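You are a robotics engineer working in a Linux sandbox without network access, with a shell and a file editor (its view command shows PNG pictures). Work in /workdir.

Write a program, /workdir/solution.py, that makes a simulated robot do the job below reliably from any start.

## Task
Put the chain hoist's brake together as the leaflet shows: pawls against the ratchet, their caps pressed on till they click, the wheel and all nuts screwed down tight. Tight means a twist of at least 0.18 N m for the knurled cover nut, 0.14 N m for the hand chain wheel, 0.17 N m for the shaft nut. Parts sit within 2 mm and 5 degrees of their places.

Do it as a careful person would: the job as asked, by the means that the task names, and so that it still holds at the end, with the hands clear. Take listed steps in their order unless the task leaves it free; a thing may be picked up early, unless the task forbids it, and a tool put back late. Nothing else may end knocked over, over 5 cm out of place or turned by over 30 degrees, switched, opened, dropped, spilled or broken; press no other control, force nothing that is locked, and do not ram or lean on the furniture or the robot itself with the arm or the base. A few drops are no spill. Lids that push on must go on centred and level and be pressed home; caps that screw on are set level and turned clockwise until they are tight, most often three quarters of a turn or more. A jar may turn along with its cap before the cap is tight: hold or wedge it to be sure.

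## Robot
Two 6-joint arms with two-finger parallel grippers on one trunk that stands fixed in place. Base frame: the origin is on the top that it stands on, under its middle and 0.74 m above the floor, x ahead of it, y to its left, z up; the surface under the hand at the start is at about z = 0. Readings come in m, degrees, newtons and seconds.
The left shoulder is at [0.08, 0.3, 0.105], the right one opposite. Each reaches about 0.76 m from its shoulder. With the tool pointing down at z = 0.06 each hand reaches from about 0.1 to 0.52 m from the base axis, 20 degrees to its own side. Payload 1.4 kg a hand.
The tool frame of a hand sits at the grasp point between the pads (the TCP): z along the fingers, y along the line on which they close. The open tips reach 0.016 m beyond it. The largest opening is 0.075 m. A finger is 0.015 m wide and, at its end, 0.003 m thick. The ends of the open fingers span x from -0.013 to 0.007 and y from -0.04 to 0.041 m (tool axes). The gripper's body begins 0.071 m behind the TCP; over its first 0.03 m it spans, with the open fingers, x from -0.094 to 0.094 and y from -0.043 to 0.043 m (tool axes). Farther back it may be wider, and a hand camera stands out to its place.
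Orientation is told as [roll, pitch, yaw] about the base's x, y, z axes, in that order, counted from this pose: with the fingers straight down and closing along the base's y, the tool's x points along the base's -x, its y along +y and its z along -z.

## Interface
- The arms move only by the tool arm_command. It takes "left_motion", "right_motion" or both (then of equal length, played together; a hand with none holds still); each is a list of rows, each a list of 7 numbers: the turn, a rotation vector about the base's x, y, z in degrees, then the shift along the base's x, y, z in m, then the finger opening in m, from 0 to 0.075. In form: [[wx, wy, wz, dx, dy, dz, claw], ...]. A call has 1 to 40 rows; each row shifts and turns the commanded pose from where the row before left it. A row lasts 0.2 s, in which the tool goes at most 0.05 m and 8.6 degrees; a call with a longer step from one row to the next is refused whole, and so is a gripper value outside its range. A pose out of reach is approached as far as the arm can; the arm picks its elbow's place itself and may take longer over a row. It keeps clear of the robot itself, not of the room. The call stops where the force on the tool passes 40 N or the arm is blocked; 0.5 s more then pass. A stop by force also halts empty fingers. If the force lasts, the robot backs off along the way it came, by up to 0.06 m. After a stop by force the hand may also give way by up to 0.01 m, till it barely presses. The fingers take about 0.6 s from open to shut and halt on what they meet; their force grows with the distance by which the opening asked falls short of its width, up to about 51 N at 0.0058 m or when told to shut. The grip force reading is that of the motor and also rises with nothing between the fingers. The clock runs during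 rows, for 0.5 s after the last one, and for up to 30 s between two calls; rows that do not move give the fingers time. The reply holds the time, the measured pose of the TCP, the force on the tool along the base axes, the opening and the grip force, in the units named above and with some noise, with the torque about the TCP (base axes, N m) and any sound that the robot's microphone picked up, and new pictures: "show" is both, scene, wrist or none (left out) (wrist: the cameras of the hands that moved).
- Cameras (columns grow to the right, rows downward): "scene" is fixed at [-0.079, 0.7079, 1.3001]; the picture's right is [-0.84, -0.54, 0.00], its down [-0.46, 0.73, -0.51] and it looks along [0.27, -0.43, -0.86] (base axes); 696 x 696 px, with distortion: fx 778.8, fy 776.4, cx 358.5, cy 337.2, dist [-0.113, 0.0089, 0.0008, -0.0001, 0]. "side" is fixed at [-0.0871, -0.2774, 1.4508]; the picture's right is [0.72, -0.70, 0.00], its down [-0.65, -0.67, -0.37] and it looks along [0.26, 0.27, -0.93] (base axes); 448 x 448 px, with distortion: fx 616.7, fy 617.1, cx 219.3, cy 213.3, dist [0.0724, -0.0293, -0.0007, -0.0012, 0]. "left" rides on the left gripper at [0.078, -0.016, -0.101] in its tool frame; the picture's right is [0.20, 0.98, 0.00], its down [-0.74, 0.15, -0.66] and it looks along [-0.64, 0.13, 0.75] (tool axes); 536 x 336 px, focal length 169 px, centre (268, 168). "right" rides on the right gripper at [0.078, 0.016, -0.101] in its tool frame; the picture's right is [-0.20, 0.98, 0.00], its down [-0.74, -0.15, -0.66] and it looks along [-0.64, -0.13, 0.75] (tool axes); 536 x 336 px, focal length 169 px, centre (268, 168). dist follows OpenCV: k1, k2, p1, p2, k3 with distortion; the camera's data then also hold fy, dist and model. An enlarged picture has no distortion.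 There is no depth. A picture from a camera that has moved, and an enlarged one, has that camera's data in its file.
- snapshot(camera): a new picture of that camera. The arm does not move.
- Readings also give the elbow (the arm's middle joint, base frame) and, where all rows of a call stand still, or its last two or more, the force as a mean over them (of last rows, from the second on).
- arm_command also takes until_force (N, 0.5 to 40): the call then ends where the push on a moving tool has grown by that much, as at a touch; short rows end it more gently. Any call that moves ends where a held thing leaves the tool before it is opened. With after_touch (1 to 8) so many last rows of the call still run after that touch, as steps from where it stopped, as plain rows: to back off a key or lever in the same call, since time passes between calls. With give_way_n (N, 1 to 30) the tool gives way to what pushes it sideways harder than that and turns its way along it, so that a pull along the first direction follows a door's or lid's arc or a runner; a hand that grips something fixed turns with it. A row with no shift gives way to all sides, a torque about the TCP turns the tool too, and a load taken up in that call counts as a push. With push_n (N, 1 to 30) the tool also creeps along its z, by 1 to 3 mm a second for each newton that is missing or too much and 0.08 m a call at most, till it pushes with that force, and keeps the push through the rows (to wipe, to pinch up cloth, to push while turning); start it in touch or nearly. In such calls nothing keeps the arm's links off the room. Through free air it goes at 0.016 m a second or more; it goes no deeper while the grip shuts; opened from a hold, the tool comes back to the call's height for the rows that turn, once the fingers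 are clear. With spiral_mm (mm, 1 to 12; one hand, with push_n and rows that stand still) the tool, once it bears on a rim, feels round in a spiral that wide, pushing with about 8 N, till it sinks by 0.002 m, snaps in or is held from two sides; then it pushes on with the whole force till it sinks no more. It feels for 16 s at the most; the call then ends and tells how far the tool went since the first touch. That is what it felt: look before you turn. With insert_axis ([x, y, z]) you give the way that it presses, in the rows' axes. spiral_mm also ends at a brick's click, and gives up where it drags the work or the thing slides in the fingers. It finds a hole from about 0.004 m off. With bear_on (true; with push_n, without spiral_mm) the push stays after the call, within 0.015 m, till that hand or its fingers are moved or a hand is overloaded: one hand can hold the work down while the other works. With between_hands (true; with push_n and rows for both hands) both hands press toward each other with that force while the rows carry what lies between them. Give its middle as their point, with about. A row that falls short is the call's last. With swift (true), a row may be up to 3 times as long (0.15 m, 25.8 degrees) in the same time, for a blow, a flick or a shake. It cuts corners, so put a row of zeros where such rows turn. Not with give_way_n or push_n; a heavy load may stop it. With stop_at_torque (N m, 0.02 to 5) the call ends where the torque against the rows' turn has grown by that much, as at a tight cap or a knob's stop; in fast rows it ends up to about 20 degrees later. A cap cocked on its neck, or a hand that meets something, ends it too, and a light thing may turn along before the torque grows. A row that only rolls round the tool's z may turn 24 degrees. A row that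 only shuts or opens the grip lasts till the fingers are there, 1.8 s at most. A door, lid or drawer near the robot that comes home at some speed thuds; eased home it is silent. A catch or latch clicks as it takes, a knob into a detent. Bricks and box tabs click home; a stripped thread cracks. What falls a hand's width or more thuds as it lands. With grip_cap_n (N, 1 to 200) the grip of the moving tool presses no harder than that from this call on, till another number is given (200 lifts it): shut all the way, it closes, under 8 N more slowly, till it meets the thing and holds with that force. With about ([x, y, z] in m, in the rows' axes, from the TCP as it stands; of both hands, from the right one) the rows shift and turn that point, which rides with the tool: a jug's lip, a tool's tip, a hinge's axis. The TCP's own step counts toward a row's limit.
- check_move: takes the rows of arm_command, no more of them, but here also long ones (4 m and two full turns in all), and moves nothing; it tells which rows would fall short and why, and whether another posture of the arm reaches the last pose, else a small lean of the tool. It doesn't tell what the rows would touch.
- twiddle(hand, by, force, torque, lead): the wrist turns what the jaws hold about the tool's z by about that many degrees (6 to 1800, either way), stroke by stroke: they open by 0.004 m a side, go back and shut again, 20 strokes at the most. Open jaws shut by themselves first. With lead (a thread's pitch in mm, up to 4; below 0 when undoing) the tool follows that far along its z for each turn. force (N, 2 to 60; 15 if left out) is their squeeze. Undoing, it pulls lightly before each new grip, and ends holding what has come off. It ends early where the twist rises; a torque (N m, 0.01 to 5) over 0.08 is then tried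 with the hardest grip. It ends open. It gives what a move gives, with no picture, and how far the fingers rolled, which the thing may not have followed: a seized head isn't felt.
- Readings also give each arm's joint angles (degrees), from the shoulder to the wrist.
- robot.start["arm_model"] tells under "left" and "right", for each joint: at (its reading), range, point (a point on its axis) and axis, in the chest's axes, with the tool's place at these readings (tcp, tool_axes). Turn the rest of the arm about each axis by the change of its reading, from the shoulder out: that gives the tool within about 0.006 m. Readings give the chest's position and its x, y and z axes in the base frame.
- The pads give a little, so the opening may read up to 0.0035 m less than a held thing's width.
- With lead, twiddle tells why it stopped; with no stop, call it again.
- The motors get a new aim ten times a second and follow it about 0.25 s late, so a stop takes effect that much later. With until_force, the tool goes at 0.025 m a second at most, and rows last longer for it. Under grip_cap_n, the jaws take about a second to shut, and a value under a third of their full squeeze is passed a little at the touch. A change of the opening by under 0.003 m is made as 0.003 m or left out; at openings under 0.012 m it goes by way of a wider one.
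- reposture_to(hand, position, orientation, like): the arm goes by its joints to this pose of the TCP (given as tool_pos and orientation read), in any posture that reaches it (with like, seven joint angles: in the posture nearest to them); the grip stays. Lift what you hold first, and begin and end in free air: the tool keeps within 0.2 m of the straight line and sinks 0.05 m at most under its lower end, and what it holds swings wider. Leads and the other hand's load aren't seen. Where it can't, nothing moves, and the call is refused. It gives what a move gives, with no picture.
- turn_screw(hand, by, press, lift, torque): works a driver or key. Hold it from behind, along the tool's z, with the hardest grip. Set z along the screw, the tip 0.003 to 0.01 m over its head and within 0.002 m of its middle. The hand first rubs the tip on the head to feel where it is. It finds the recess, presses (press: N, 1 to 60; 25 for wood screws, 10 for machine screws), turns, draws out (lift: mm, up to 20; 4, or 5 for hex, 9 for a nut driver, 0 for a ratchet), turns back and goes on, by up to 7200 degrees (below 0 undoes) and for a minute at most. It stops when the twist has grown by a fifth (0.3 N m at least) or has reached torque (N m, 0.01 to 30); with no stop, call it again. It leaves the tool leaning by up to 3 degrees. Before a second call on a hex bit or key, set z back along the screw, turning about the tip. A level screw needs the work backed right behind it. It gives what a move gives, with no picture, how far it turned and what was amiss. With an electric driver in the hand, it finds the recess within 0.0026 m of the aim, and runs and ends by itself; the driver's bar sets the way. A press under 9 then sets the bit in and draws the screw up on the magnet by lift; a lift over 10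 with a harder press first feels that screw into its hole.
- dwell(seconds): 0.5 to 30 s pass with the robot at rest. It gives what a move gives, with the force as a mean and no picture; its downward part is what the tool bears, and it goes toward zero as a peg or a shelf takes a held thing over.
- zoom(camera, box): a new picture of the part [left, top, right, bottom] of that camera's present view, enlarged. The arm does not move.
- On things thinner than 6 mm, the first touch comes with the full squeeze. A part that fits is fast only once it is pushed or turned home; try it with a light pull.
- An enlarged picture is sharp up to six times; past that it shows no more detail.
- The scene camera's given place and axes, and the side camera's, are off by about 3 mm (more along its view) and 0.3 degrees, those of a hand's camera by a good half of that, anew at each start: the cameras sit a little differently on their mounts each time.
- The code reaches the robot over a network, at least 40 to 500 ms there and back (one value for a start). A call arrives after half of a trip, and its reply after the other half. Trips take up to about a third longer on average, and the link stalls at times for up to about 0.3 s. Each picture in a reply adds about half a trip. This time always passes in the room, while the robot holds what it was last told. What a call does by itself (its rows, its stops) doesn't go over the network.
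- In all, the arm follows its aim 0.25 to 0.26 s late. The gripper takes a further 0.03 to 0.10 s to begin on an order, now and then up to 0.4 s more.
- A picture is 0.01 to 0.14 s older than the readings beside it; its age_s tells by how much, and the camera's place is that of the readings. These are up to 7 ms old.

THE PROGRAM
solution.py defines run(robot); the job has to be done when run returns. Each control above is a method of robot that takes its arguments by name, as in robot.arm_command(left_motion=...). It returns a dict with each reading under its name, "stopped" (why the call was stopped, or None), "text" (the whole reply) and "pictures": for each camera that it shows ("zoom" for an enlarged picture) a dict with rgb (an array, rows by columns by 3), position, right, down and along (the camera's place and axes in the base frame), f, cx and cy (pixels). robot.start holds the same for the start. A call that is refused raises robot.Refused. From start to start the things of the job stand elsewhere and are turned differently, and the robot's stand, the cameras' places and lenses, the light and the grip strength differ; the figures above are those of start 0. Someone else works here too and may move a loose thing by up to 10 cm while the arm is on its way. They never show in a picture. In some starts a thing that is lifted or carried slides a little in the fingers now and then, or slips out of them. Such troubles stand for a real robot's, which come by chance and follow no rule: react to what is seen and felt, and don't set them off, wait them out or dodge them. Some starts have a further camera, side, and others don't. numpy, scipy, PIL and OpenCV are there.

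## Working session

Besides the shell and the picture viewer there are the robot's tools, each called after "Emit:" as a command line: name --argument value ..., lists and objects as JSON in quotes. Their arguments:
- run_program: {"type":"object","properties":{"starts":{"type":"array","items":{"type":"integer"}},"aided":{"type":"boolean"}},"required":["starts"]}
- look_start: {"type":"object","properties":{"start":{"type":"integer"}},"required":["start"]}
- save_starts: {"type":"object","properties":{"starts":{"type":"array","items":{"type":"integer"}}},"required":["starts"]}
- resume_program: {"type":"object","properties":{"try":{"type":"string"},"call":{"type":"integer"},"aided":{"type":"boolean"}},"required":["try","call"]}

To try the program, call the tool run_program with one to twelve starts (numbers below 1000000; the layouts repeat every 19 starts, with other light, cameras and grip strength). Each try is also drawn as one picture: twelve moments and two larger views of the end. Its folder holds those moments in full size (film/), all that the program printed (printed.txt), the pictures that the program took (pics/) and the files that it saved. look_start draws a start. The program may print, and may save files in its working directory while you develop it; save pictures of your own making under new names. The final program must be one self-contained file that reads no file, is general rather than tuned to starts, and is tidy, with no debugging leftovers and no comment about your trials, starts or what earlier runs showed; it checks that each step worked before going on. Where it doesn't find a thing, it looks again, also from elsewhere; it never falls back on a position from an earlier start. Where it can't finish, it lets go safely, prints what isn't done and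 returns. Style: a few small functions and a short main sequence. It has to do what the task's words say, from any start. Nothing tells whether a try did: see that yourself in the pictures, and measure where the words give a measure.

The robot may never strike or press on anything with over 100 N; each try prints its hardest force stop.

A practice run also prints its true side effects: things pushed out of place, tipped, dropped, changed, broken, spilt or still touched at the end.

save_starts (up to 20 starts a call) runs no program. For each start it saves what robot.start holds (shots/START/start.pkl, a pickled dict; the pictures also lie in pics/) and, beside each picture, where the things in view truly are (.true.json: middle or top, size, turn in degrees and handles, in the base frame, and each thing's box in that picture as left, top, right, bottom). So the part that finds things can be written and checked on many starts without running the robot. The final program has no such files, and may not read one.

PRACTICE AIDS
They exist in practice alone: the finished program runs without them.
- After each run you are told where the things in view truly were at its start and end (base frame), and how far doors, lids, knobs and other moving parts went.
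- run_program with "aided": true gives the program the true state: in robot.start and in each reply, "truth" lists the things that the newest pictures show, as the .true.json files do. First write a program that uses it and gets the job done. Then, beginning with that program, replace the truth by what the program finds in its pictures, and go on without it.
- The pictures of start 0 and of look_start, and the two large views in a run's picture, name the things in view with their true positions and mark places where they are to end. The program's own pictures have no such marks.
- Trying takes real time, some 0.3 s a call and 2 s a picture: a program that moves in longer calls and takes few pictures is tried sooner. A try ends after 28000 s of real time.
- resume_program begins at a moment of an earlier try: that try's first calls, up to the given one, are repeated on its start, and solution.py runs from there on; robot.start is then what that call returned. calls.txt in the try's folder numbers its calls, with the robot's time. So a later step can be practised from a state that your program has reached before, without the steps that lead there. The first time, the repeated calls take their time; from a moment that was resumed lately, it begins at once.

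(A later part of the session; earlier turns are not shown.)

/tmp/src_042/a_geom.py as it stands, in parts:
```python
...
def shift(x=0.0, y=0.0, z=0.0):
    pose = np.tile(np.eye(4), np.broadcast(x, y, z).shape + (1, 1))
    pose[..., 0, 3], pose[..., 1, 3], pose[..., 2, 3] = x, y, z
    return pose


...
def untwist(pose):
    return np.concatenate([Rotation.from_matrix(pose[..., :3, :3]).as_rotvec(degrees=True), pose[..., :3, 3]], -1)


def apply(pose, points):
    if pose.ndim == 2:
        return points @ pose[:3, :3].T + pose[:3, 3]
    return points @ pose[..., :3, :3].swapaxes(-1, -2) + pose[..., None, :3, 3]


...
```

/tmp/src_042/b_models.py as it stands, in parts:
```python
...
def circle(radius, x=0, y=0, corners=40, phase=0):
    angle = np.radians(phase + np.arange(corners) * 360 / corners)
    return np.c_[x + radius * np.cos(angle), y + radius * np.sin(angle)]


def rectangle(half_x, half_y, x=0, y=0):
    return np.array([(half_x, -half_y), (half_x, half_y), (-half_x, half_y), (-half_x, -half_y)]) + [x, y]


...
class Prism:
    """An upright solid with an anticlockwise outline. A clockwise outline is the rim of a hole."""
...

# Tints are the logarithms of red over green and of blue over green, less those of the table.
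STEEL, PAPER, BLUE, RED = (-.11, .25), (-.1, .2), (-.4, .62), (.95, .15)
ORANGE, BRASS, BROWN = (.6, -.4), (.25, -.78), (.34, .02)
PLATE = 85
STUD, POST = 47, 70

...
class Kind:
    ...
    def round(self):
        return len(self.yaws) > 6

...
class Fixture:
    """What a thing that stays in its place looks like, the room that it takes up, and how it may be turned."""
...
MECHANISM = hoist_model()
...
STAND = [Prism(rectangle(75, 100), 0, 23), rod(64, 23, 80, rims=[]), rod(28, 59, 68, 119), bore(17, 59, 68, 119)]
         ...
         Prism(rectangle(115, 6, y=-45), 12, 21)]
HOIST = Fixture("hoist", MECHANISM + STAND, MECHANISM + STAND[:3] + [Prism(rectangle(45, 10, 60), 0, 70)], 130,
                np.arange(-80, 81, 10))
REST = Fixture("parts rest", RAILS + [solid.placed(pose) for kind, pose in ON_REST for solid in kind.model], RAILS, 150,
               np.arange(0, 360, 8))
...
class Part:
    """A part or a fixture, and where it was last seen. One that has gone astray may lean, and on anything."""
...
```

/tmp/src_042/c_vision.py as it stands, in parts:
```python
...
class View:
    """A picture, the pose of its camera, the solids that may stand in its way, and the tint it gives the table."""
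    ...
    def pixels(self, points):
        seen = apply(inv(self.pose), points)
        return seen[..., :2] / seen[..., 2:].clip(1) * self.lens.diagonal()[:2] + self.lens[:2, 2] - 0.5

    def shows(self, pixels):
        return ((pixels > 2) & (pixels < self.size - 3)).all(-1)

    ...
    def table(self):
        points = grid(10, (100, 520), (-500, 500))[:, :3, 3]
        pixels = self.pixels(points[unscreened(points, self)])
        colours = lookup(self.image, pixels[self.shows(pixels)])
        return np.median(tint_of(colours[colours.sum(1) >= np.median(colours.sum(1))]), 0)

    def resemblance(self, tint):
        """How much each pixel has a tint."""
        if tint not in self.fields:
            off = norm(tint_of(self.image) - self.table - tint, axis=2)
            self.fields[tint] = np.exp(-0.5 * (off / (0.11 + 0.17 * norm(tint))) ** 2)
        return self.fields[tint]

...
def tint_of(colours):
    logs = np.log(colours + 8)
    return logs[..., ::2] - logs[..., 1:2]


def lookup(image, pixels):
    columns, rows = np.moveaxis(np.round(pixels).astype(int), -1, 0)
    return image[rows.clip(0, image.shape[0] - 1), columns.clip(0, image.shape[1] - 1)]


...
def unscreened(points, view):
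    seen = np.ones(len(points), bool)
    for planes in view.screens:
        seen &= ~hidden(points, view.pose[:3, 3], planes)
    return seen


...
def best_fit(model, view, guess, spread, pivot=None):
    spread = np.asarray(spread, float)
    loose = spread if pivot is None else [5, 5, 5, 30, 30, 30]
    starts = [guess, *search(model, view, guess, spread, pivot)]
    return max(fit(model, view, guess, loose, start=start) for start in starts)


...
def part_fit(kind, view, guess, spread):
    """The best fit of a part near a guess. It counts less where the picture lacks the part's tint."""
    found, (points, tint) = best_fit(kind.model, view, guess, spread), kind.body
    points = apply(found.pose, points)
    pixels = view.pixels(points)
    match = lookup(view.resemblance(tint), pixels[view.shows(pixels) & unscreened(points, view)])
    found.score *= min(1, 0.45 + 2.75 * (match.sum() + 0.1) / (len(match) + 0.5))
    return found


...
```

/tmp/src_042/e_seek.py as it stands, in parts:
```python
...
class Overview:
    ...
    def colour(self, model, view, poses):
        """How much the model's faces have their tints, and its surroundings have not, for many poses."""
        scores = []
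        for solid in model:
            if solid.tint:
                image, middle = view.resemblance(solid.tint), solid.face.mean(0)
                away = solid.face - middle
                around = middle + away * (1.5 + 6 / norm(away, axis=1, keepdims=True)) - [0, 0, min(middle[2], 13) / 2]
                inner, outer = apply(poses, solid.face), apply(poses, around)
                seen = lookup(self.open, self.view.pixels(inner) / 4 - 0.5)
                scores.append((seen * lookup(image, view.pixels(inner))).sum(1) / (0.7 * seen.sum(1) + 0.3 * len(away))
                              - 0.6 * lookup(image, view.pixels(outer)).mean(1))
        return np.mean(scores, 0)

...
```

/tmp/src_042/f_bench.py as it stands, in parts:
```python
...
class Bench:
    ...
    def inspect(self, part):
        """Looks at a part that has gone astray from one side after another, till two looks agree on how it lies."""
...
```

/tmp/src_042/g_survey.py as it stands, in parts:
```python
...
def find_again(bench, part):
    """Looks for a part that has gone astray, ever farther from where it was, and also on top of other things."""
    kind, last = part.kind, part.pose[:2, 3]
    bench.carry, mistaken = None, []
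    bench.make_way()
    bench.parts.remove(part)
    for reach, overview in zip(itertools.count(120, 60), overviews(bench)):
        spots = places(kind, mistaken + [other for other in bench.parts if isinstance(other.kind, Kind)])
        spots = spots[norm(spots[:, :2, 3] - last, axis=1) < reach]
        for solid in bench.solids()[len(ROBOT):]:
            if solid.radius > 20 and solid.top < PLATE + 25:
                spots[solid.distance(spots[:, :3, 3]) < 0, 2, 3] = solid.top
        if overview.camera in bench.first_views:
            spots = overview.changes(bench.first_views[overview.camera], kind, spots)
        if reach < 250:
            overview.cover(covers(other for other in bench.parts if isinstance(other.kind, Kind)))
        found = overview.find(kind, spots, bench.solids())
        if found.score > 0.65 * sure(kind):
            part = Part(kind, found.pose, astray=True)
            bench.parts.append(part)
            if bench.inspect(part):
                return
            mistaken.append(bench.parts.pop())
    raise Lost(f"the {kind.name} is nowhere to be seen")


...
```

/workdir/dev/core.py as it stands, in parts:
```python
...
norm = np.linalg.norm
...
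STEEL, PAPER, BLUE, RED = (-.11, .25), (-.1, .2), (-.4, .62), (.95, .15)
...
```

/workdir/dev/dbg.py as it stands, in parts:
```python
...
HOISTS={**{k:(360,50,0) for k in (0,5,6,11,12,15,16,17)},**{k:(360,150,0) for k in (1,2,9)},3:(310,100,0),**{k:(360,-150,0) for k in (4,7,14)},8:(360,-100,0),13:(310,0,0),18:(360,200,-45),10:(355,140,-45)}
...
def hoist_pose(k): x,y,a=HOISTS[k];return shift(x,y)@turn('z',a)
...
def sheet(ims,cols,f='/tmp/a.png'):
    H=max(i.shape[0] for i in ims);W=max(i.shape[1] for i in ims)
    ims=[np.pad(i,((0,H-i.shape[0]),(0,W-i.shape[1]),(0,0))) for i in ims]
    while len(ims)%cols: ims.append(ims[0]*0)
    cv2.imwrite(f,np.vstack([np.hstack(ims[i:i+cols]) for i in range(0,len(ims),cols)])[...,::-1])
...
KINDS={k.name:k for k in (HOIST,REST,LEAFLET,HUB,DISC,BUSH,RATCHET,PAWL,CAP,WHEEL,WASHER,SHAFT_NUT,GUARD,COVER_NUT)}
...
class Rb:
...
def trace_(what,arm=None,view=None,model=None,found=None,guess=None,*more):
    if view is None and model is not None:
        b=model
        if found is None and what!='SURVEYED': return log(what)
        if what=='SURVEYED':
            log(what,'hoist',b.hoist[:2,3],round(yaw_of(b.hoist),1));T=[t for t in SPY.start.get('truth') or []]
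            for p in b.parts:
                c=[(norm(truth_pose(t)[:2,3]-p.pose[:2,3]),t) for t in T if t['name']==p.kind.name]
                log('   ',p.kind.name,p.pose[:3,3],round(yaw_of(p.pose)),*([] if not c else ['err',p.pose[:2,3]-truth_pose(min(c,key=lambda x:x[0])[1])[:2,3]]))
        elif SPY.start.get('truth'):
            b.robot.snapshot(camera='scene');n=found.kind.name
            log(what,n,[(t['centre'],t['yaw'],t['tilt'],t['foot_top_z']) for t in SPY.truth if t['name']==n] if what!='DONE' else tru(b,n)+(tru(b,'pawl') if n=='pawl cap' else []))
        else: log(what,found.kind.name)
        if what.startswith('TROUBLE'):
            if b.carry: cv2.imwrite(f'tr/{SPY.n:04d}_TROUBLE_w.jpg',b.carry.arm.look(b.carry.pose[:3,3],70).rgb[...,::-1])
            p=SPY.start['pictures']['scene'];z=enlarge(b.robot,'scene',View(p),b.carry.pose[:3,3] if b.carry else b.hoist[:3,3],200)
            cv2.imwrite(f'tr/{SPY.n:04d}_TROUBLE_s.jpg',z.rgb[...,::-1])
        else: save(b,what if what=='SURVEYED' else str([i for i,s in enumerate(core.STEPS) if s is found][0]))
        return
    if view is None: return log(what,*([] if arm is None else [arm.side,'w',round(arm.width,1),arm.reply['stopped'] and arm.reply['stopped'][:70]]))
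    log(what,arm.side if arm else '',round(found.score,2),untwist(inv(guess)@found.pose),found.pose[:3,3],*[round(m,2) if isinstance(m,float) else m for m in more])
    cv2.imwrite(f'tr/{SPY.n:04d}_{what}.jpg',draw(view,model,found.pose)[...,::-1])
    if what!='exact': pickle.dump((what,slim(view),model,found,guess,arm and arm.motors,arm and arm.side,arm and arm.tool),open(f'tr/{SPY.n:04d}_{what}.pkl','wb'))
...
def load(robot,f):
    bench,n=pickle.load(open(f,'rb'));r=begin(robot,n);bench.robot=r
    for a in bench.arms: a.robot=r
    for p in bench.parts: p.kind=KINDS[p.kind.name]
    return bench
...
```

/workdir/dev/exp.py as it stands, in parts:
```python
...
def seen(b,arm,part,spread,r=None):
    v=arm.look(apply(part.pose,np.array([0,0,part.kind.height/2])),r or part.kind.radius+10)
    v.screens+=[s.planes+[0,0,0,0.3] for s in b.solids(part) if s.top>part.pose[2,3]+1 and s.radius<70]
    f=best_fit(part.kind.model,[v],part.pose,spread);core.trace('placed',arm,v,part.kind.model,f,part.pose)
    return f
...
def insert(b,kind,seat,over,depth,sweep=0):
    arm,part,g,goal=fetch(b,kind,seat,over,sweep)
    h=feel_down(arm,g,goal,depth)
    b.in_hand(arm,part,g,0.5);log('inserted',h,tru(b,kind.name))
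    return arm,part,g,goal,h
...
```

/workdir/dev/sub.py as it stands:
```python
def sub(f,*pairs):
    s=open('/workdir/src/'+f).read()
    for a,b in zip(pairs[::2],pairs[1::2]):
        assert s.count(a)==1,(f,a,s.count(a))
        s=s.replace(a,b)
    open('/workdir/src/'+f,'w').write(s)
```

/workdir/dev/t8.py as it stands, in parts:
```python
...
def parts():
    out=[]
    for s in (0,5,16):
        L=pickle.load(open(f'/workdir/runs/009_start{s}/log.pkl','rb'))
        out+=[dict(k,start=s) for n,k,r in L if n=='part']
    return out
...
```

View /tmp/b.png

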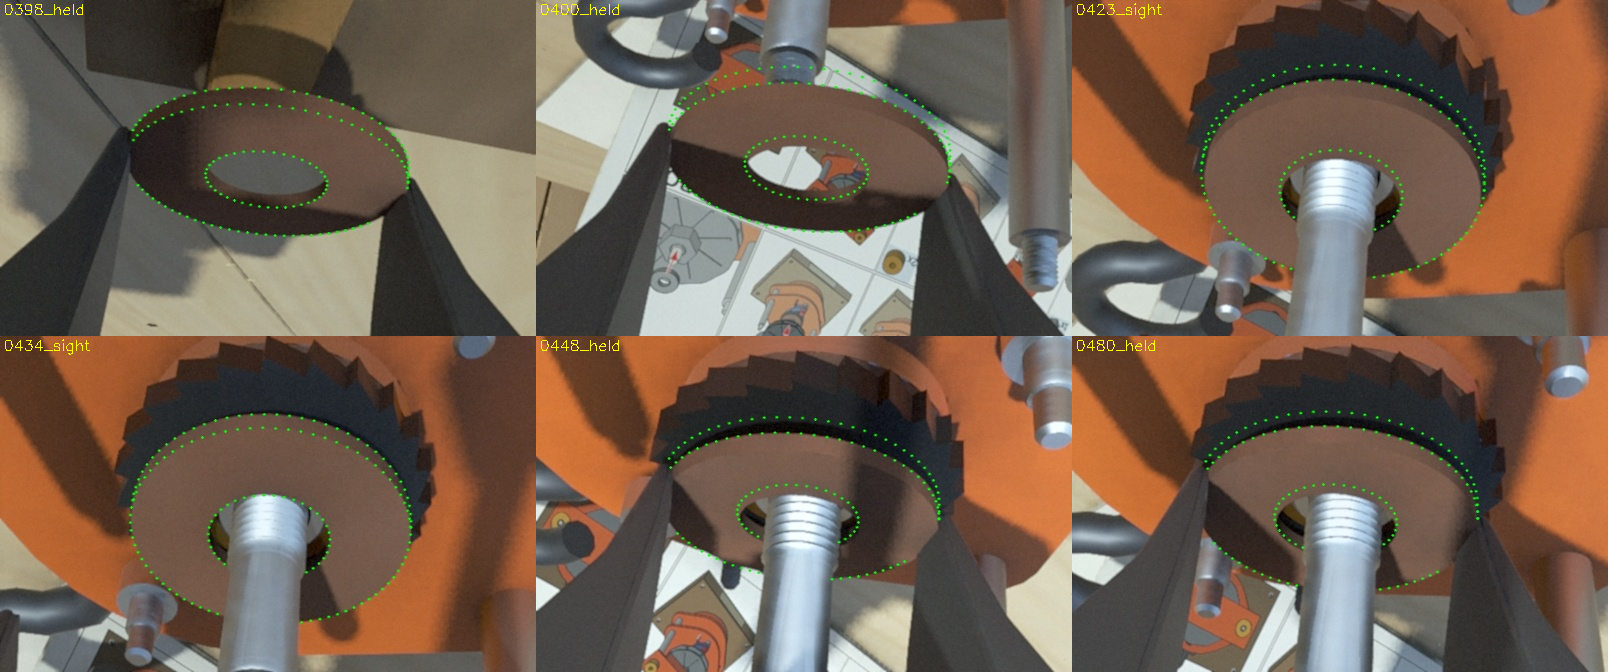

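View /workdir/runs/043_start151/film.png

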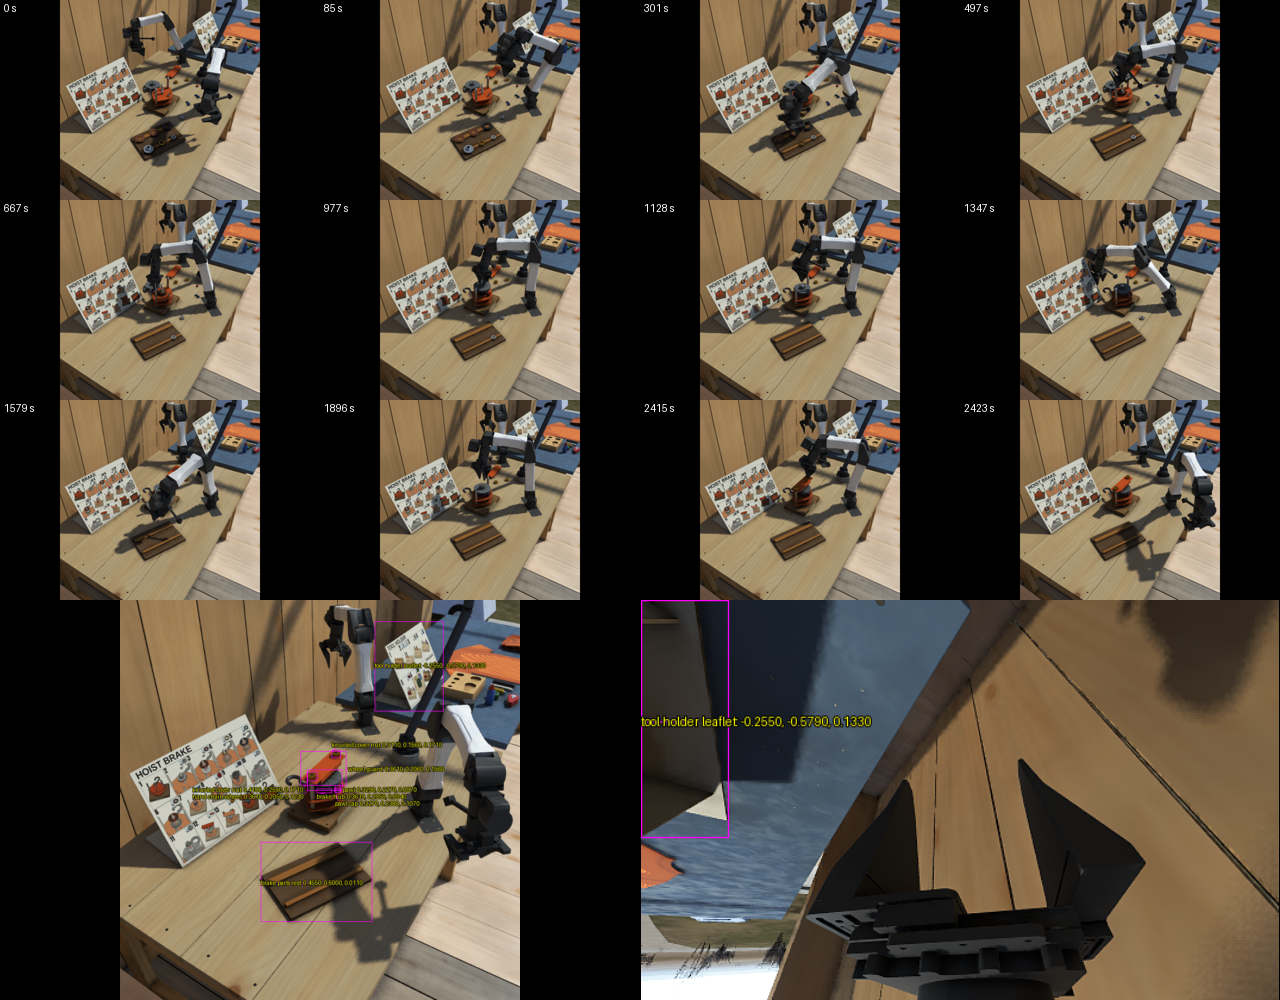

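```bash
cd /workdir/dev; ls ../shots; python3 - <<'E'
from dbg import *
ims=[]
HOISTS[18]=(361,205,-45);HOISTS[10]=(361,134,-45)
for k in (0,1,3,4,8,10,13,18):
    p=Rb(k).start['pictures']['scene'];v=View(p);im=v.rgb.copy();H=hoist_pose(k)
    for x,c in ((400,(255,0,0)),(500,(0,255,0)),(600,(0,0,255))):
        P=apply(H,np.c_[np.full(40,x),np.linspace(-900,900,40),np.zeros(40)])
        for u,w in v.pixels(P): cv2.circle(im,(int(u),int(w)),2,c,-1)
    cv2.putText(im,str(k),(10,30),0,1,(255,255,0),2)
    ims.append(cv2.resize(im,(500,500)))
sheet(ims,4)
E
```

```text
0
1
10
11
12
13
14
15
16
17
18
2
3
4
5
6
7
8
9
```

View /tmp/a.png

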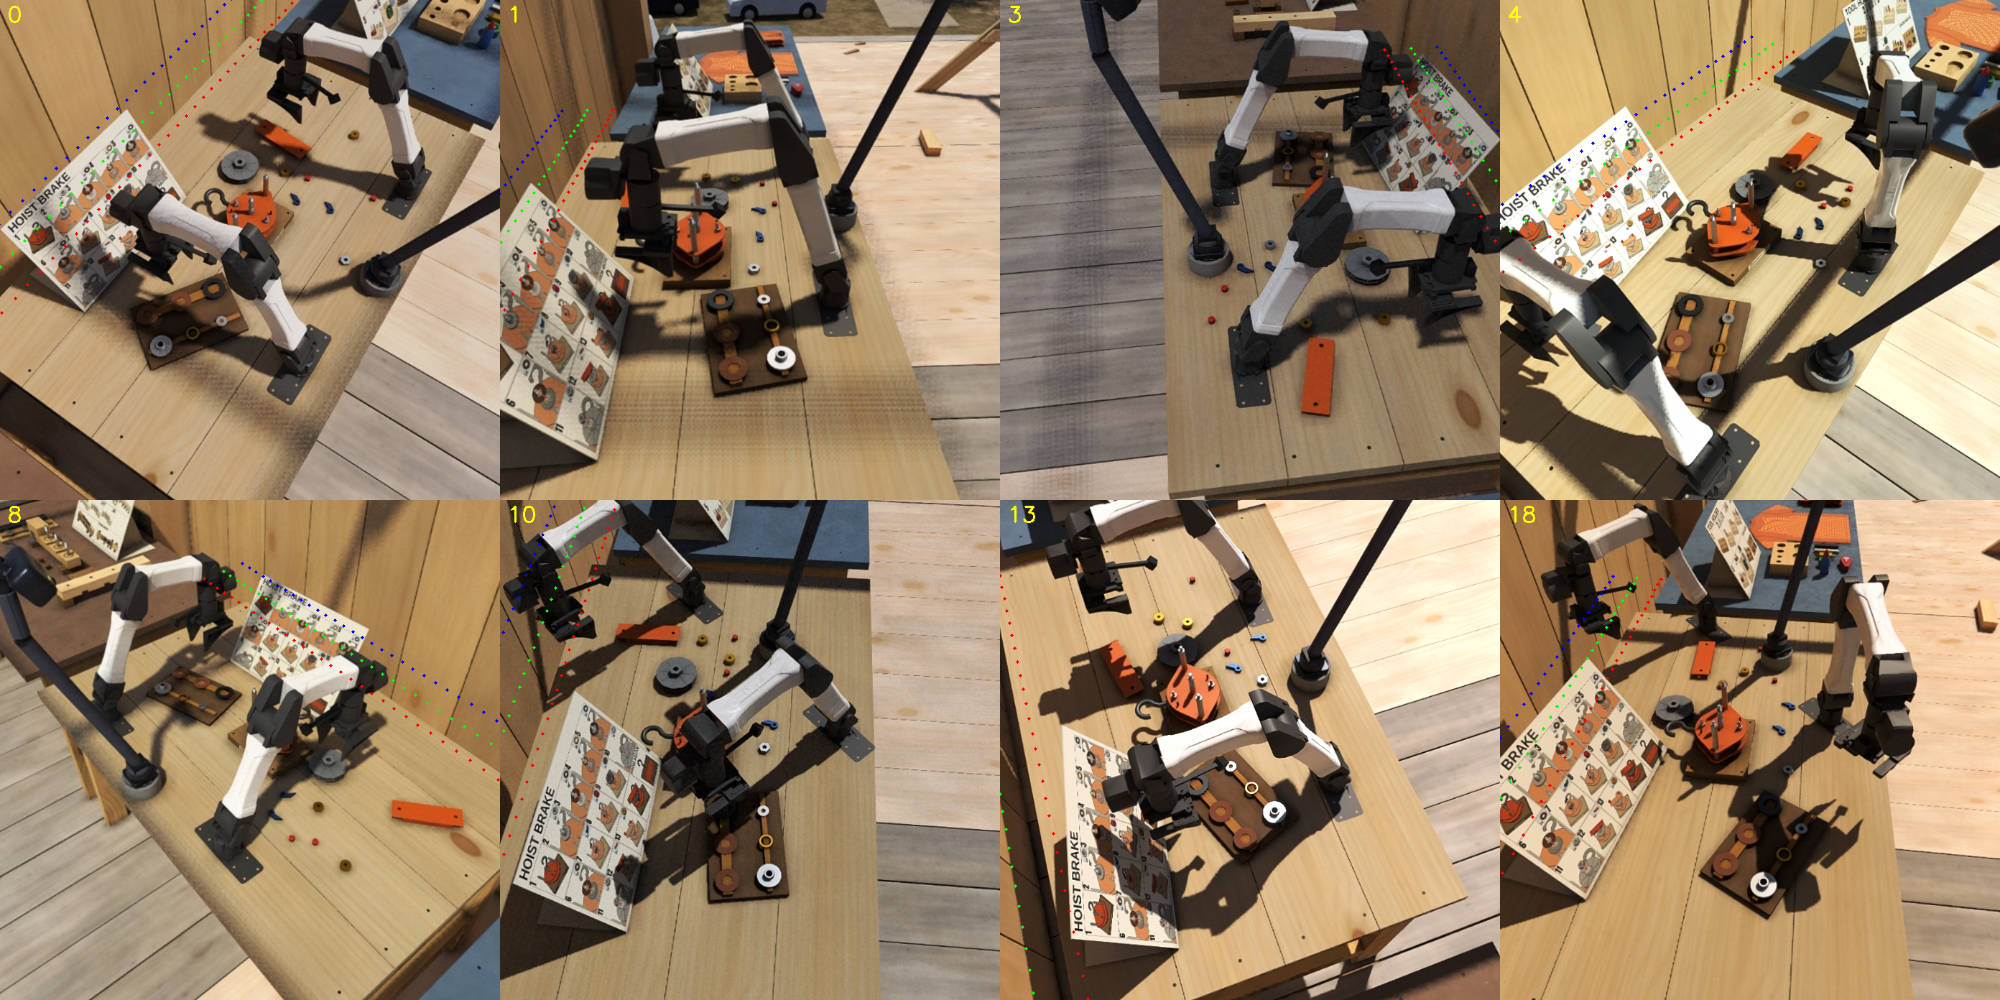

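```bash
cd /workdir; ls runs/043_start151/pics | head -12; sed -n '962,965p' runs/043_start151/calls.txt | cut -c1-400; cat dev/sv.py; cd dev; python3 - <<'E'
from dbg import *
T=shift(270.9,-620.4,88.4)
E
grep -n "^96[0-9] " ../runs/043_start151/dev.txt | cut -c1-150
```

```text
000_left.json
000_left.png
000_right.json
000_right.png
000_scene.json
000_scene.png
000_side.json
000_side.png
001_zoom.json
001_zoom.png
002_zoom.json
002_zoom.png
962 1331.6 s arm_command
963 1334.0 s arm_command
964 1334.0 s snapshot
965 1334.1 s zoom
import sys;sys.path.insert(0,'/workdir/dev')
from dbg import *
import glob
SS=[0,1,2,3,4,5,7,10,11,13,16,18]
def load_survey(s):
    if s in (1,4):
        w,t,tr=pickle.load(open(f'/workdir/runs/028_start{s}/tiles.pkl','rb'));o=dict(scene=(w,t),truth=tr,wrist=[])
    else: o=pickle.load(open(glob.glob(f'/workdir/runs/0[23][09]_start{s}/survey.pkl')[-1],'rb'))
    groups=[[View(t) for t in o['scene'][1]]]+[[View(t,c,sc) for t in T] for T,c,sc in o['wrist']]
    return groups,o['truth'],o
def pano(views,box=None,f=None):
    """stitches tiles of one camera into one picture dict; box in normalised coordinates"""
    f=f or views[0].lens[0,0]
    if box is None:
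        c=np.array([(k*v.size-v.lens[:2,2])/v.lens.diagonal()[:2] for v in views for k in (0,1)]);box=[*c.min(0),*c.max(0)]
    W,H=int((box[2]-box[0])*f),int((box[3]-box[1])*f);cx,cy=-box[0]*f,-box[1]*f
    n=np.stack(np.meshgrid((np.arange(W)+.5-cx)/f,(np.arange(H)+.5-cy)/f),-1);im=np.zeros((H,W,3),np.float32);w=np.zeros((H,W),np.float32)
    for v in views:
        px=n*v.lens.diagonal()[:2]+v.lens[:2,2]-.5;d=np.minimum(px,v.size-1-px).min(-1).clip(0).astype(np.float32)
        if d.any():
            k=v.lens[0,0]/f;src=v.rgb.astype(np.float32);src=cv2.GaussianBlur(src,(0,0),0.5*k) if k>1.2 else src
            im+=sample(src,px)*d[...,None];w+=d
    return dict(rgb=(im/w.clip(1e-6)[...,None]).astype(np.uint8),f=f,cx=cx,cy=cy)
def crop(views,point,radius,px=500):
    s=apply(inv(views[0].pose),np.array(point,float)[:3]);c=s[:2]/s[2];h=radius/s[2]
    return View(pano(views,[*c-h,*c+h],px/2/h),views[0].pose)
class Fake:
    def __init__(s,views,whole): s.views=views;s.w=whole;s.n=0
    def zoom(s,camera,box):
        s.n+=1;w=s.w;K=np.array([[w['f'],0,w['cx']],[0,w.get('fy',w['f']),w['cy']],[0,0,1]])
        n=cv2.undistortPoints(np.array(box,float).reshape(2,1,2),K,np.array(w.get('dist',[0.]*5))).reshape(4)
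        return {'pictures':{'zoom':pano(s.views,n,min(w['rgb'].shape[1]/(n[2]-n[0]),s.views[0].lens[0,0]))}}
def overviews(s):
    groups,tr,o=load_survey(s);rb=Rb(s);arms=[Arm(rb,x) for x in ('left','right')]
    for a in arms: a.motors=a.motors_for(shift(90,630*a.outward,140)@turn('z',85*a.outward)@DOWN)
    sc=[x.planes for x in ROBOT];w=o['scene'][0]
    O=[Overview(Fake(groups[0],w),'scene',w,None,sc+arms[0].bulk()+arms[1].bulk())]
    for i,g in enumerate(groups[1:]):
        w=pano(g,[-268/169,-168/169,268/169,168/169],169)
        O.append(Overview(Fake(g,w),'w',w,g[0].pose,sc+g[0].screens+arms[i//2].bulk()))
    return O,tr
598:961 1319.0 inspect left 0.42 [ 0.05  6.97 -2.89  4.69 14.38  0.53] [464.84  18.27   9.79] 106.22
599:964 1334.0 TROUBLE the right arm was stopped on its way: stopped in row 7 (right hand): the arm was blocked (forearm on something outside); the co
600:967 1339.7 TURNOVER shaft nut left 19.4 106 to 46 [358.14 -14.76   9.92]
601:969 1346.9 sight left 0.12 [-0.57  0.97  2.64 -1.11  3.09 -0.7 ] [462.89  15.84  15.86]
```

```bash
cd /workdir; ls runs/043_start151/pics | grep "scene.png\|side.png" | head -8; cd dev; python3 - <<'E'
from dbg import *
import json,glob
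from PIL import Image
def pic(f):
    d=json.load(open(f[:-4]+'.json'));d['rgb']=np.array(Image.open(f).convert('RGB'));return d
ims=[]
for cam in ('scene','side'):
    f=sorted(glob.glob(f'../runs/043_start151/pics/*_{cam}.png'))[2];p=pic(f);v=View(p);print(f,p.keys())
    u=v.pixels(np.array([265,367,11.]));print(u,v.table)
    t=tint_of(v.image)-v.table;x,y=u.round().astype(int)
    print(t[y,x-16:x+17:2].T.round(2));print(v.image[y,x-16:x+17:2].sum(1).round())
    c=v.rgb[y-60:y+60,x-60:x+60];r=v.resemblance(STEEL)[y-60:y+60,x-60:x+60]
    ims+=[cv2.resize(c,(480,480)),cv2.resize(np.dstack([r*255]*3).astype(np.uint8),(480,480))]
sheet(ims,4)
E
```

```text
000_scene.png
000_side.png
003_scene.png
024_scene.png
046_side.png
071_scene.png
077_side.png
1017_scene.png
../runs/043_start151/pics/024_scene.png dict_keys(['position', 'right', 'down', 'along', 'f', 'cx', 'cy', 'fy', 'dist', 'model', 'age_s', 'rgb'])
[425.21 407.14] [ 0.13 -0.28]
[[-0.03 -0.01 -0.    0.   -0.06 -0.19 -0.22 -0.3  -0.31 -0.28 -0.24 -0.22 -0.12 -0.08 -0.09 -0.1  -0.1 ]
 [ 0.01  0.   -0.    0.03  0.15  0.34  0.4   0.5   0.54  0.52  0.48  0.43  0.29  0.2   0.2   0.21  0.24]]
[369. 354. 334. 317. 327. 360. 316.  82.  41. 102. 225. 215. 153. 139. 136. 141. 150.]
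../runs/043_start151/pics/077_side.png dict_keys(['position', 'right', 'down', 'along', 'f', 'cx', 'cy', 'fy', 'dist', 'model', 'age_s', 'rgb'])
[221.88 257.72] [ 0.08 -0.26]
[[-0.08 -0.1  -0.11 -0.15 -0.22 -0.26 -0.28 -0.27 -0.24 -0.16 -0.11 -0.11 -0.1  -0.1  -0.09 -0.1  -0.09]
 [ 0.16  0.2   0.21  0.27  0.45  0.52  0.53  0.48  0.44  0.31  0.24  0.23  0.23  0.23  0.22  0.23  0.22]]
[209. 176. 163. 145. 213. 285. 277. 336. 260. 134. 148. 169. 171. 170. 174. 176. 173.]
```

View /tmp/a.png

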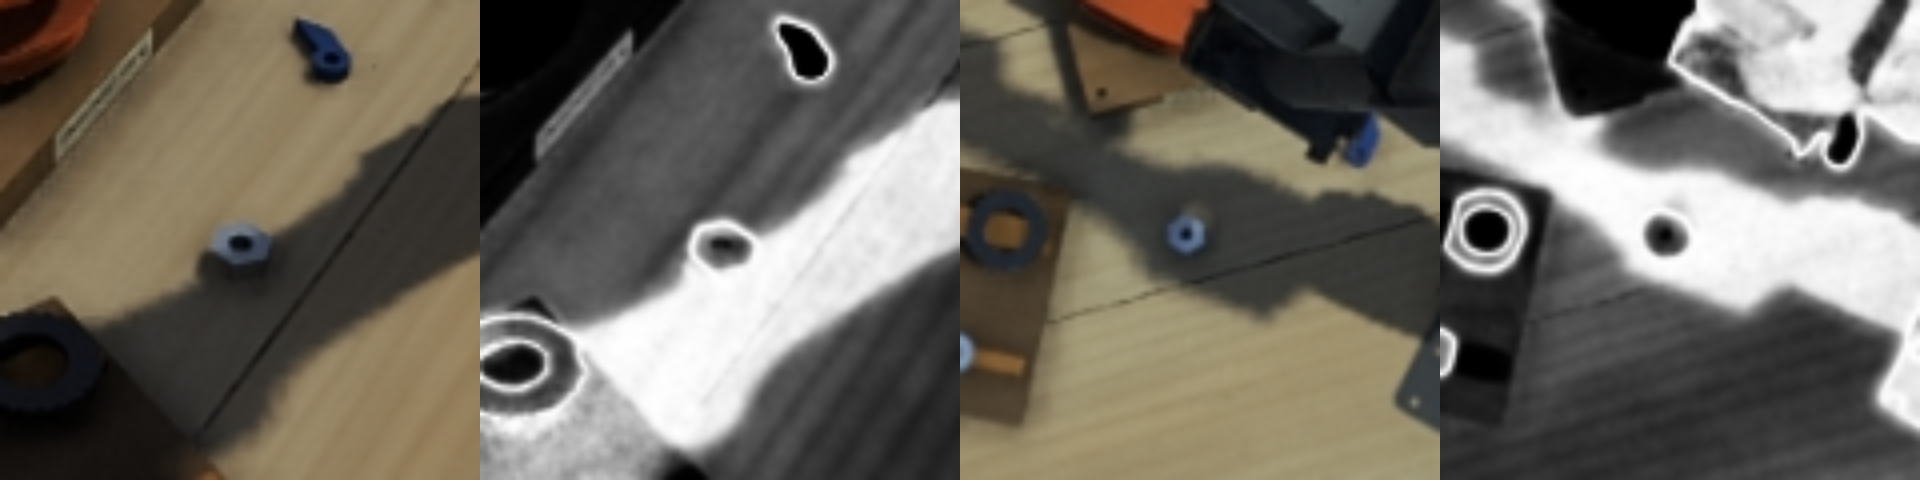

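```bash
cd /workdir; cat > /tmp/e2.py <<'E'
import sys; sys.path.insert(0,'/workdir/dev')
from sub import sub
sub('b_models.py','''PLATE = 85
''','''LIGHTS = np.array([(0, 0), (-.1, .23)], np.float32)
PLATE = 85
''','''# Tints are the logarithms of red over green and of blue over green, less those of the table.
''','''# Tints are the logarithms of red over green and of blue over green, less those of the table. Sun or shade add to them.
''',
'''HOIST = Fixture("hoist", MECHANISM + STAND, MECHANISM + STAND[:3] + [Prism(rectangle(45, 10, 60), 0, 70)], 130,
                np.arange(-80, 81, 10))
''','''HOOK, WALL = Prism(rectangle(45, 10, 60), 0, 70), Prism(rectangle(10, 1000, 530), 0, 900)
HOIST = Fixture("hoist", MECHANISM + STAND, [*MECHANISM, *STAND[:3], HOOK, WALL], 130, np.arange(-80, 81, 10))
''')
sub('c_vision.py','''        """How much each pixel has a tint."""
        if tint not in self.fields:
            off = norm(tint_of(self.image) - self.table - tint, axis=2)
''','''        """How much each pixel has a tint, under each of the lights."""
        if tint not in self.fields:
            off = norm(tint_of(self.image)[:, :, None] - (self.table + tint + LIGHTS).astype(np.float32), axis=3)
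''','''pixels[view.shows(pixels) & unscreened(points, view)])
''','''pixels[view.shows(pixels) & unscreened(points, view)]).max(1)
''')
sub('e_seek.py','''                seen = lookup(self.open, self.view.pixels(inner) / 4 - 0.5)
                scores.append((seen * lookup(image, view.pixels(inner))).sum(1) / (0.7 * seen.sum(1) + 0.3 * len(away))
                              - 0.6 * lookup(image, view.pixels(outer)).mean(1))
''','''                seen = lookup(self.open, self.view.pixels(inner) / 4 - 0.5)[..., None]
                match = (seen * lookup(image, view.pixels(inner))).sum(1) / (0.7 * seen.sum(1) + 0.3 * len(away))
                scores.append((match - 0.6 * lookup(image, view.pixels(outer)).mean(1)).max(1))
''')
sub('g_survey.py','''            part = Part(kind, found.pose, astray=True)
            bench.parts.append(part)
            if bench.inspect(part):
                return
            mistaken.append(bench.parts.pop())
''','''            part = Part(kind, found.pose, astray=True)
            if bench.inspect(part):
                bench.parts.append(part)
                return
            mistaken.append(part)
''')
E
python3 /tmp/e2.py; python3 dev/build.py; cd dev; export OMP_NUM_THREADS=1; (time python3 t43.py new > /tmp/t43b.txt 2>&1) 2>/tmp/t43.time &
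cd /workdir/dev; cat > t46.py <<'E'
from dbg import *
import glob,collections
def kind_of(model):
    for k in KINDS.values():
        if len(k.model)==len(model) and all(hasattr(a,'corners') and a.corners.shape==b.corners.shape and np.allclose(a.corners,b.corners) and a.top==b.top for a,b in zip(k.model,model)): return k
def records(pattern):
    for f in sorted(glob.glob(pattern)):
        what,(p,pose,sc),model,found,guess,m,side,tool=pickle.load(open(f,'rb'))
        yield f,kind_of(model),(p,pose,sc),found,guess
if __name__=='__main__':
    S=collections.defaultdict(list)
    for f,k,v,found,guess in records('/workdir/runs/043_*/tr/*_held.pkl'): S[k.name].append(found.score)
    for k,v in S.items(): print(k,len(v),np.sort(v).round(2)[:12],np.median(v).round(2))
    S=collections.defaultdict(list)
    for f,k,v,found,guess in records('/workdir/runs/043_*/tr/*_sight.pkl'): S[k.name].append(found.score)
    for k,v in S.items(): print(k,len(v),np.sort(v).round(2)[:12],np.median(v).round(2))
E
python3 t46.py
```

```text
brake hub 19 [0.72 0.73 0.74 0.75 0.76 0.76 0.77 0.79 0.79 0.8  0.8  0.81] 0.8
friction disc 38 [0.44 0.45 0.48 0.48 0.68 0.69 0.69 0.74 0.74 0.75 0.76 0.76] 0.8
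bronze bush 16 [0.69 0.74 0.75 0.75 0.75 0.77 0.78 0.78 0.79 0.79 0.82 0.82] 0.79
ratchet ring 20 [0.53 0.59 0.6  0.6  0.61 0.61 0.61 0.62 0.63 0.63 0.63 0.64] 0.63
pawl 63 [0.   0.   0.68 0.71 0.72 0.73 0.73 0.73 0.74 0.74 0.75 0.75] 0.79
pawl cap 32 [0.7  0.73 0.74 0.74 0.75 0.75 0.76 0.77 0.78 0.78 0.79 0.79] 0.82
hand chain wheel 21 [0.62 0.62 0.63 0.63 0.65 0.66 0.66 0.66 0.67 0.67 0.68 0.68] 0.68
check washer 20 [0.35 0.48 0.57 0.59 0.66 0.7  0.71 0.76 0.77 0.79 0.81 0.81] 0.8
shaft nut 16 [0.83 0.84 0.84 0.84 0.85 0.85 0.86 0.87 0.88 0.88 0.89 0.89] 0.87
wheel guard 16 [0.53 0.59 0.62 0.63 0.69 0.69 0.7  0.71 0.71 0.73 0.76 0.78] 0.71
knurled cover nut 37 [0.81 0.81 0.81 0.81 0.81 0.82 0.82 0.82 0.82 0.82 0.83 0.83] 0.84
brake hub 25 [0.75 0.76 0.76 0.77 0.79 0.79 0.79 0.79 0.8  0.8  0.8  0.8 ] 0.8
friction disc 64 [0.22 0.25 0.28 0.29 0.29 0.3  0.4  0.4  0.44 0.45 0.47 0.48] 0.8
bronze bush 24 [0.58 0.6  0.62 0.65 0.66 0.66 0.66 0.73 0.73 0.73 0.74 0.75] 0.75
ratchet ring 30 [0.46 0.61 0.61 0.62 0.62 0.62 0.62 0.64 0.64 0.64 0.64 0.65] 0.65
pawl 79 [0.16 0.42 0.48 0.64 0.66 0.67 0.68 0.69 0.7  0.7  0.71 0.71] 0.78
pawl cap 50 [0.52 0.67 0.68 0.69 0.69 0.69 0.7  0.71 0.71 0.72 0.72 0.72] 0.76
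hand chain wheel 30 [0.59 0.63 0.64 0.64 0.65 0.65 0.65 0.66 0.66 0.66 0.66 0.67] 0.67
check washer 25 [0.62 0.7  0.72 0.74 0.76 0.77 0.78 0.78 0.79 0.8  0.8  0.81] 0.82
shaft nut 25 [0.12 0.62 0.68 0.73 0.77 0.78 0.79 0.81 0.82 0.83 0.83 0.83] 0.84
wheel guard 24 [0.64 0.71 0.71 0.72 0.73 0.74 0.75 0.77 0.78 0.79 0.79 0.79] 0.79
knurled cover nut 49 [0.14 0.52 0.68 0.71 0.74 0.74 0.75 0.75 0.76 0.77 0.77 0.78] 0.82
```

```bash
cd /workdir/dev; export OMP_NUM_THREADS=1; python3 - <<'E'
from t46 import *
for f,k,(p,pose,sc),found,guess in records('/workdir/runs/043_*/tr/*_held.pkl'):
    if 0.1<found.score<0.6:
        v=View(p,pose,sc,0);print(f[-32:],k.name,round(found.score,2),untwist(inv(guess)@found.pose))
        for sp in ([3,3,5,2,2,2],[3,3,5,2,2,2],[6,6,5,3,3,3],[12,12,12,4,4,4],[12,12,12,4,4,4]):
            r=best_fit(k.model,v,guess,sp);print('    ',sp,round(r.score,2),untwist(inv(guess)@r.pose))
E
```

```text
ns/043_start147/tr/0779_held.pkl check washer 0.57 [ 0.43 -0.87  0.   -1.8   0.03  1.25]
     [3, 3, 5, 2, 2, 2] 0.85 [ 0.42 -0.88  0.   -1.79  0.03  1.25]
     [3, 3, 5, 2, 2, 2] 0.85 [ 0.44 -0.87  0.   -1.8   0.02  1.25]
     [6, 6, 5, 3, 3, 3] 0.86 [ 0.58 -0.76  0.   -2.18  0.16  1.  ]
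     [12, 12, 12, 4, 4, 4] 0.86 [ 0.62 -0.6   0.   -2.52  0.27  0.79]
     [12, 12, 12, 4, 4, 4] 0.86 [ 0.61 -0.6   0.   -2.52  0.26  0.79]
ns/043_start148/tr/0683_held.pkl check washer 0.35 [-1.52 -1.21  0.01 -0.62 -1.63 -1.83]
     [3, 3, 5, 2, 2, 2] 0.4 [-1.38  2.15  0.01  0.97 -1.32 -1.85]
     [3, 3, 5, 2, 2, 2] 0.38 [-1.    2.42  0.    0.75 -1.35 -1.91]
     [6, 6, 5, 3, 3, 3] 0.36 [-6.87 -3.91 -0.09 -2.4  -0.29  1.91]
     [12, 12, 12, 4, 4, 4] 0.65 [-25.94 -18.72  -0.12  -0.66   0.38   3.94]
     [12, 12, 12, 4, 4, 4] 0.64 [-25.83 -18.79  -0.1   -0.7    0.36   3.94]
ns/043_start148/tr/0684_held.pkl check washer 0.59 [-25.71 -18.74  -0.04  -1.26   0.65   3.61]
     [3, 3, 5, 2, 2, 2] 0.39 [-0.96  1.6   0.    0.51 -1.74 -1.68]
     [3, 3, 5, 2, 2, 2] 0.39 [-1.02  1.7   0.01  0.6  -1.71 -1.69]
     [6, 6, 5, 3, 3, 3] 0.42 [-3.72  5.65 -0.05  0.97 -1.83 -1.5 ]
     [12, 12, 12, 4, 4, 4] 0.59 [-25.74 -18.62  -0.    -0.86   0.61   3.76]
     [12, 12, 12, 4, 4, 4] 0.59 [-25.54 -18.84   0.02  -1.21   0.64   3.63]
ns/043_start149/tr/0839_held.pkl wheel guard 0.53 [ 0.08 -0.03 -0.   -0.12  0.07  0.15]
     [3, 3, 5, 2, 2, 2] 0.71 [ 0.08 -0.03 -0.   -0.12  0.07  0.15]
     [3, 3, 5, 2, 2, 2] 0.71 [ 0.08 -0.03 -0.   -0.12  0.07  0.15]
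     [6, 6, 5, 3, 3, 3] 0.71 [ 0.08 -0.03 -0.01 -0.12  0.06  0.15]
     [12, 12, 12, 4, 4, 4] 0.71 [ 0.08 -0.03 -0.   -0.12  0.07  0.15]
     [12, 12, 12, 4, 4, 4] 0.71 [ 0.09 -0.03 -0.   -0.12  0.07  0.15]
ns/043_start150/tr/0227_held.pkl ratchet ring 0.59 [-0.18 -0.16 -0.26 -0.01  0.01 -0.57]
     [3, 3, 5, 2, 2, 2] 0.59 [-0.17 -0.15 -0.27  0.    0.02 -0.57]
     [3, 3, 5, 2, 2, 2] 0.59 [-0.17 -0.16 -0.27  0.    0.03 -0.58]
     [6, 6, 5, 3, 3, 3] 0.59 [-0.17 -0.15 -0.26 -0.    0.03 -0.58]
     [12, 12, 12, 4, 4, 4] 0.59 [-0.19 -0.15 14.72  0.01  0.05 -0.59]
     [12, 12, 12, 4, 4, 4] 0.59 [-0.22 -0.12 29.72  0.01  0.03 -0.58]
ns/043_start150/tr/0229_held.pkl ratchet ring 0.53 [-0.07  0.1  -0.26  0.02  0.03 -0.08]
     [3, 3, 5, 2, 2, 2] 0.63 [-0.07  0.11 -0.25  0.02  0.03 -0.08]
     [3, 3, 5, 2, 2, 2] 0.62 [-0.07  0.1  -0.27  0.03  0.03 -0.08]
     [6, 6, 5, 3, 3, 3] 0.62 [-0.07  0.1  -0.26  0.03  0.05 -0.09]
     [12, 12, 12, 4, 4, 4] 0.62 [-0.07  0.1  -0.26  0.03  0.04 -0.08]
     [12, 12, 12, 4, 4, 4] 0.62 [-0.08  0.1  -0.26  0.02  0.03 -0.08]
ns/043_start150/tr/0789_held.pkl check washer 0.48 [-0.    0.12 -0.03 -0.07 -0.08  0.05]
     [3, 3, 5, 2, 2, 2] 0.83 [-0.01  0.12 -0.03 -0.08 -0.1   0.06]
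     [3, 3, 5, 2, 2, 2] 0.83 [ 0.01  0.12 -0.03 -0.08 -0.08  0.05]
     [6, 6, 5, 3, 3, 3] 0.83 [-0.03  0.14 -0.03 -0.12 -0.15  0.1 ]
     [12, 12, 12, 4, 4, 4] 0.83 [-0.04  0.17 -0.2  -0.16 -0.18  0.13]
     [12, 12, 12, 4, 4, 4] 0.83 [-0.04  0.16 -0.2  -0.15 -0.17  0.12]
ns/043_start150/tr/0951_held.pkl wheel guard 0.59 [-1.1   1.62  1.31 -0.01 -1.62  0.84]
     [3, 3, 5, 2, 2, 2] 0.59 [-1.1   1.62  1.31 -0.01 -1.62  0.84]
     [3, 3, 5, 2, 2, 2] 0.59 [-1.1   1.62  1.31 -0.01 -1.62  0.84]
     [6, 6, 5, 3, 3, 3] 0.6 [-1.13  1.62  1.31  0.01 -1.64  0.86]
     [12, 12, 12, 4, 4, 4] 0.59 [-1.1   1.61  1.31  0.03 -1.65  0.87]
     [12, 12, 12, 4, 4, 4] 0.59 [-1.1   1.62  1.32  0.02 -1.65  0.87]
ns/043_start151/tr/0400_held.pkl friction disc 0.48 [-0.48  2.96 -0.76  1.8   0.48 -0.38]
     [3, 3, 5, 2, 2, 2] 0.48 [-0.49  2.95 -0.7   1.79  0.48 -0.38]
     [3, 3, 5, 2, 2, 2] 0.48 [-0.48  2.95 -0.69  1.8   0.48 -0.37]
     [6, 6, 5, 3, 3, 3] 0.48 [-0.48  2.91 -0.87  1.99  0.51 -0.27]
     [12, 12, 12, 4, 4, 4] 0.49 [-0.59  2.92 -1.04  1.98  0.54 -0.29]
     [12, 12, 12, 4, 4, 4] 0.49 [-0.59  2.92 -1.04  1.98  0.54 -0.29]
ns/043_start151/tr/0448_held.pkl friction disc 0.44 [ 0.26 -0.96  0.95 -1.98  0.4   0.25]
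     [3, 3, 5, 2, 2, 2] 0.44 [ 0.22 -0.98  0.97 -1.97  0.4   0.26]
     [3, 3, 5, 2, 2, 2] 0.44 [ 0.2  -0.98  0.97 -2.01  0.37  0.23]
     [6, 6, 5, 3, 3, 3] 0.45 [ 0.17 -0.93  0.88 -2.21  0.26  0.09]
     [12, 12, 12, 4, 4, 4] 0.44 [ 0.13 -0.91 -0.2  -2.17  0.22  0.11]
     [12, 12, 12, 4, 4, 4] 0.44 [ 0.16 -0.94 -0.06 -2.06  0.29  0.2 ]
ns/043_start151/tr/0480_held.pkl friction disc 0.48 [ 0.19 -1.38  0.84 -2.11  0.31  1.03]
     [3, 3, 5, 2, 2, 2] 0.48 [ 0.19 -1.38  0.84 -2.11  0.31  1.03]
     [3, 3, 5, 2, 2, 2] 0.48 [ 0.2  -1.37  0.9  -2.1   0.31  1.04]
     [6, 6, 5, 3, 3, 3] 0.47 [ 0.13 -1.3   1.29 -2.27  0.27  0.91]
     [12, 12, 12, 4, 4, 4] 0.46 [ 1.89  0.18  2.55 -5.09 -1.31 -0.88]
     [12, 12, 12, 4, 4, 4] 0.48 [ 0.1  -1.04  1.82 -2.63  0.12  0.66]
ns/043_start151/tr/0521_held.pkl friction disc 0.45 [-1.3  -2.86  0.38 -0.91  0.21  1.23]
     [3, 3, 5, 2, 2, 2] 0.45 [-1.23 -2.81  0.49 -0.96  0.21  1.2 ]
     [3, 3, 5, 2, 2, 2] 0.45 [-1.23 -2.81  0.48 -0.98  0.21  1.19]
     [6, 6, 5, 3, 3, 3] 0.45 [-1.3  -2.88  0.68 -0.98  0.27  1.23]
     [12, 12, 12, 4, 4, 4] 0.45 [-1.26 -3.01  0.29 -0.74  0.42  1.41]
     [12, 12, 12, 4, 4, 4] 0.45 [-1.23 -2.97  0.47 -0.78  0.41  1.38]
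```

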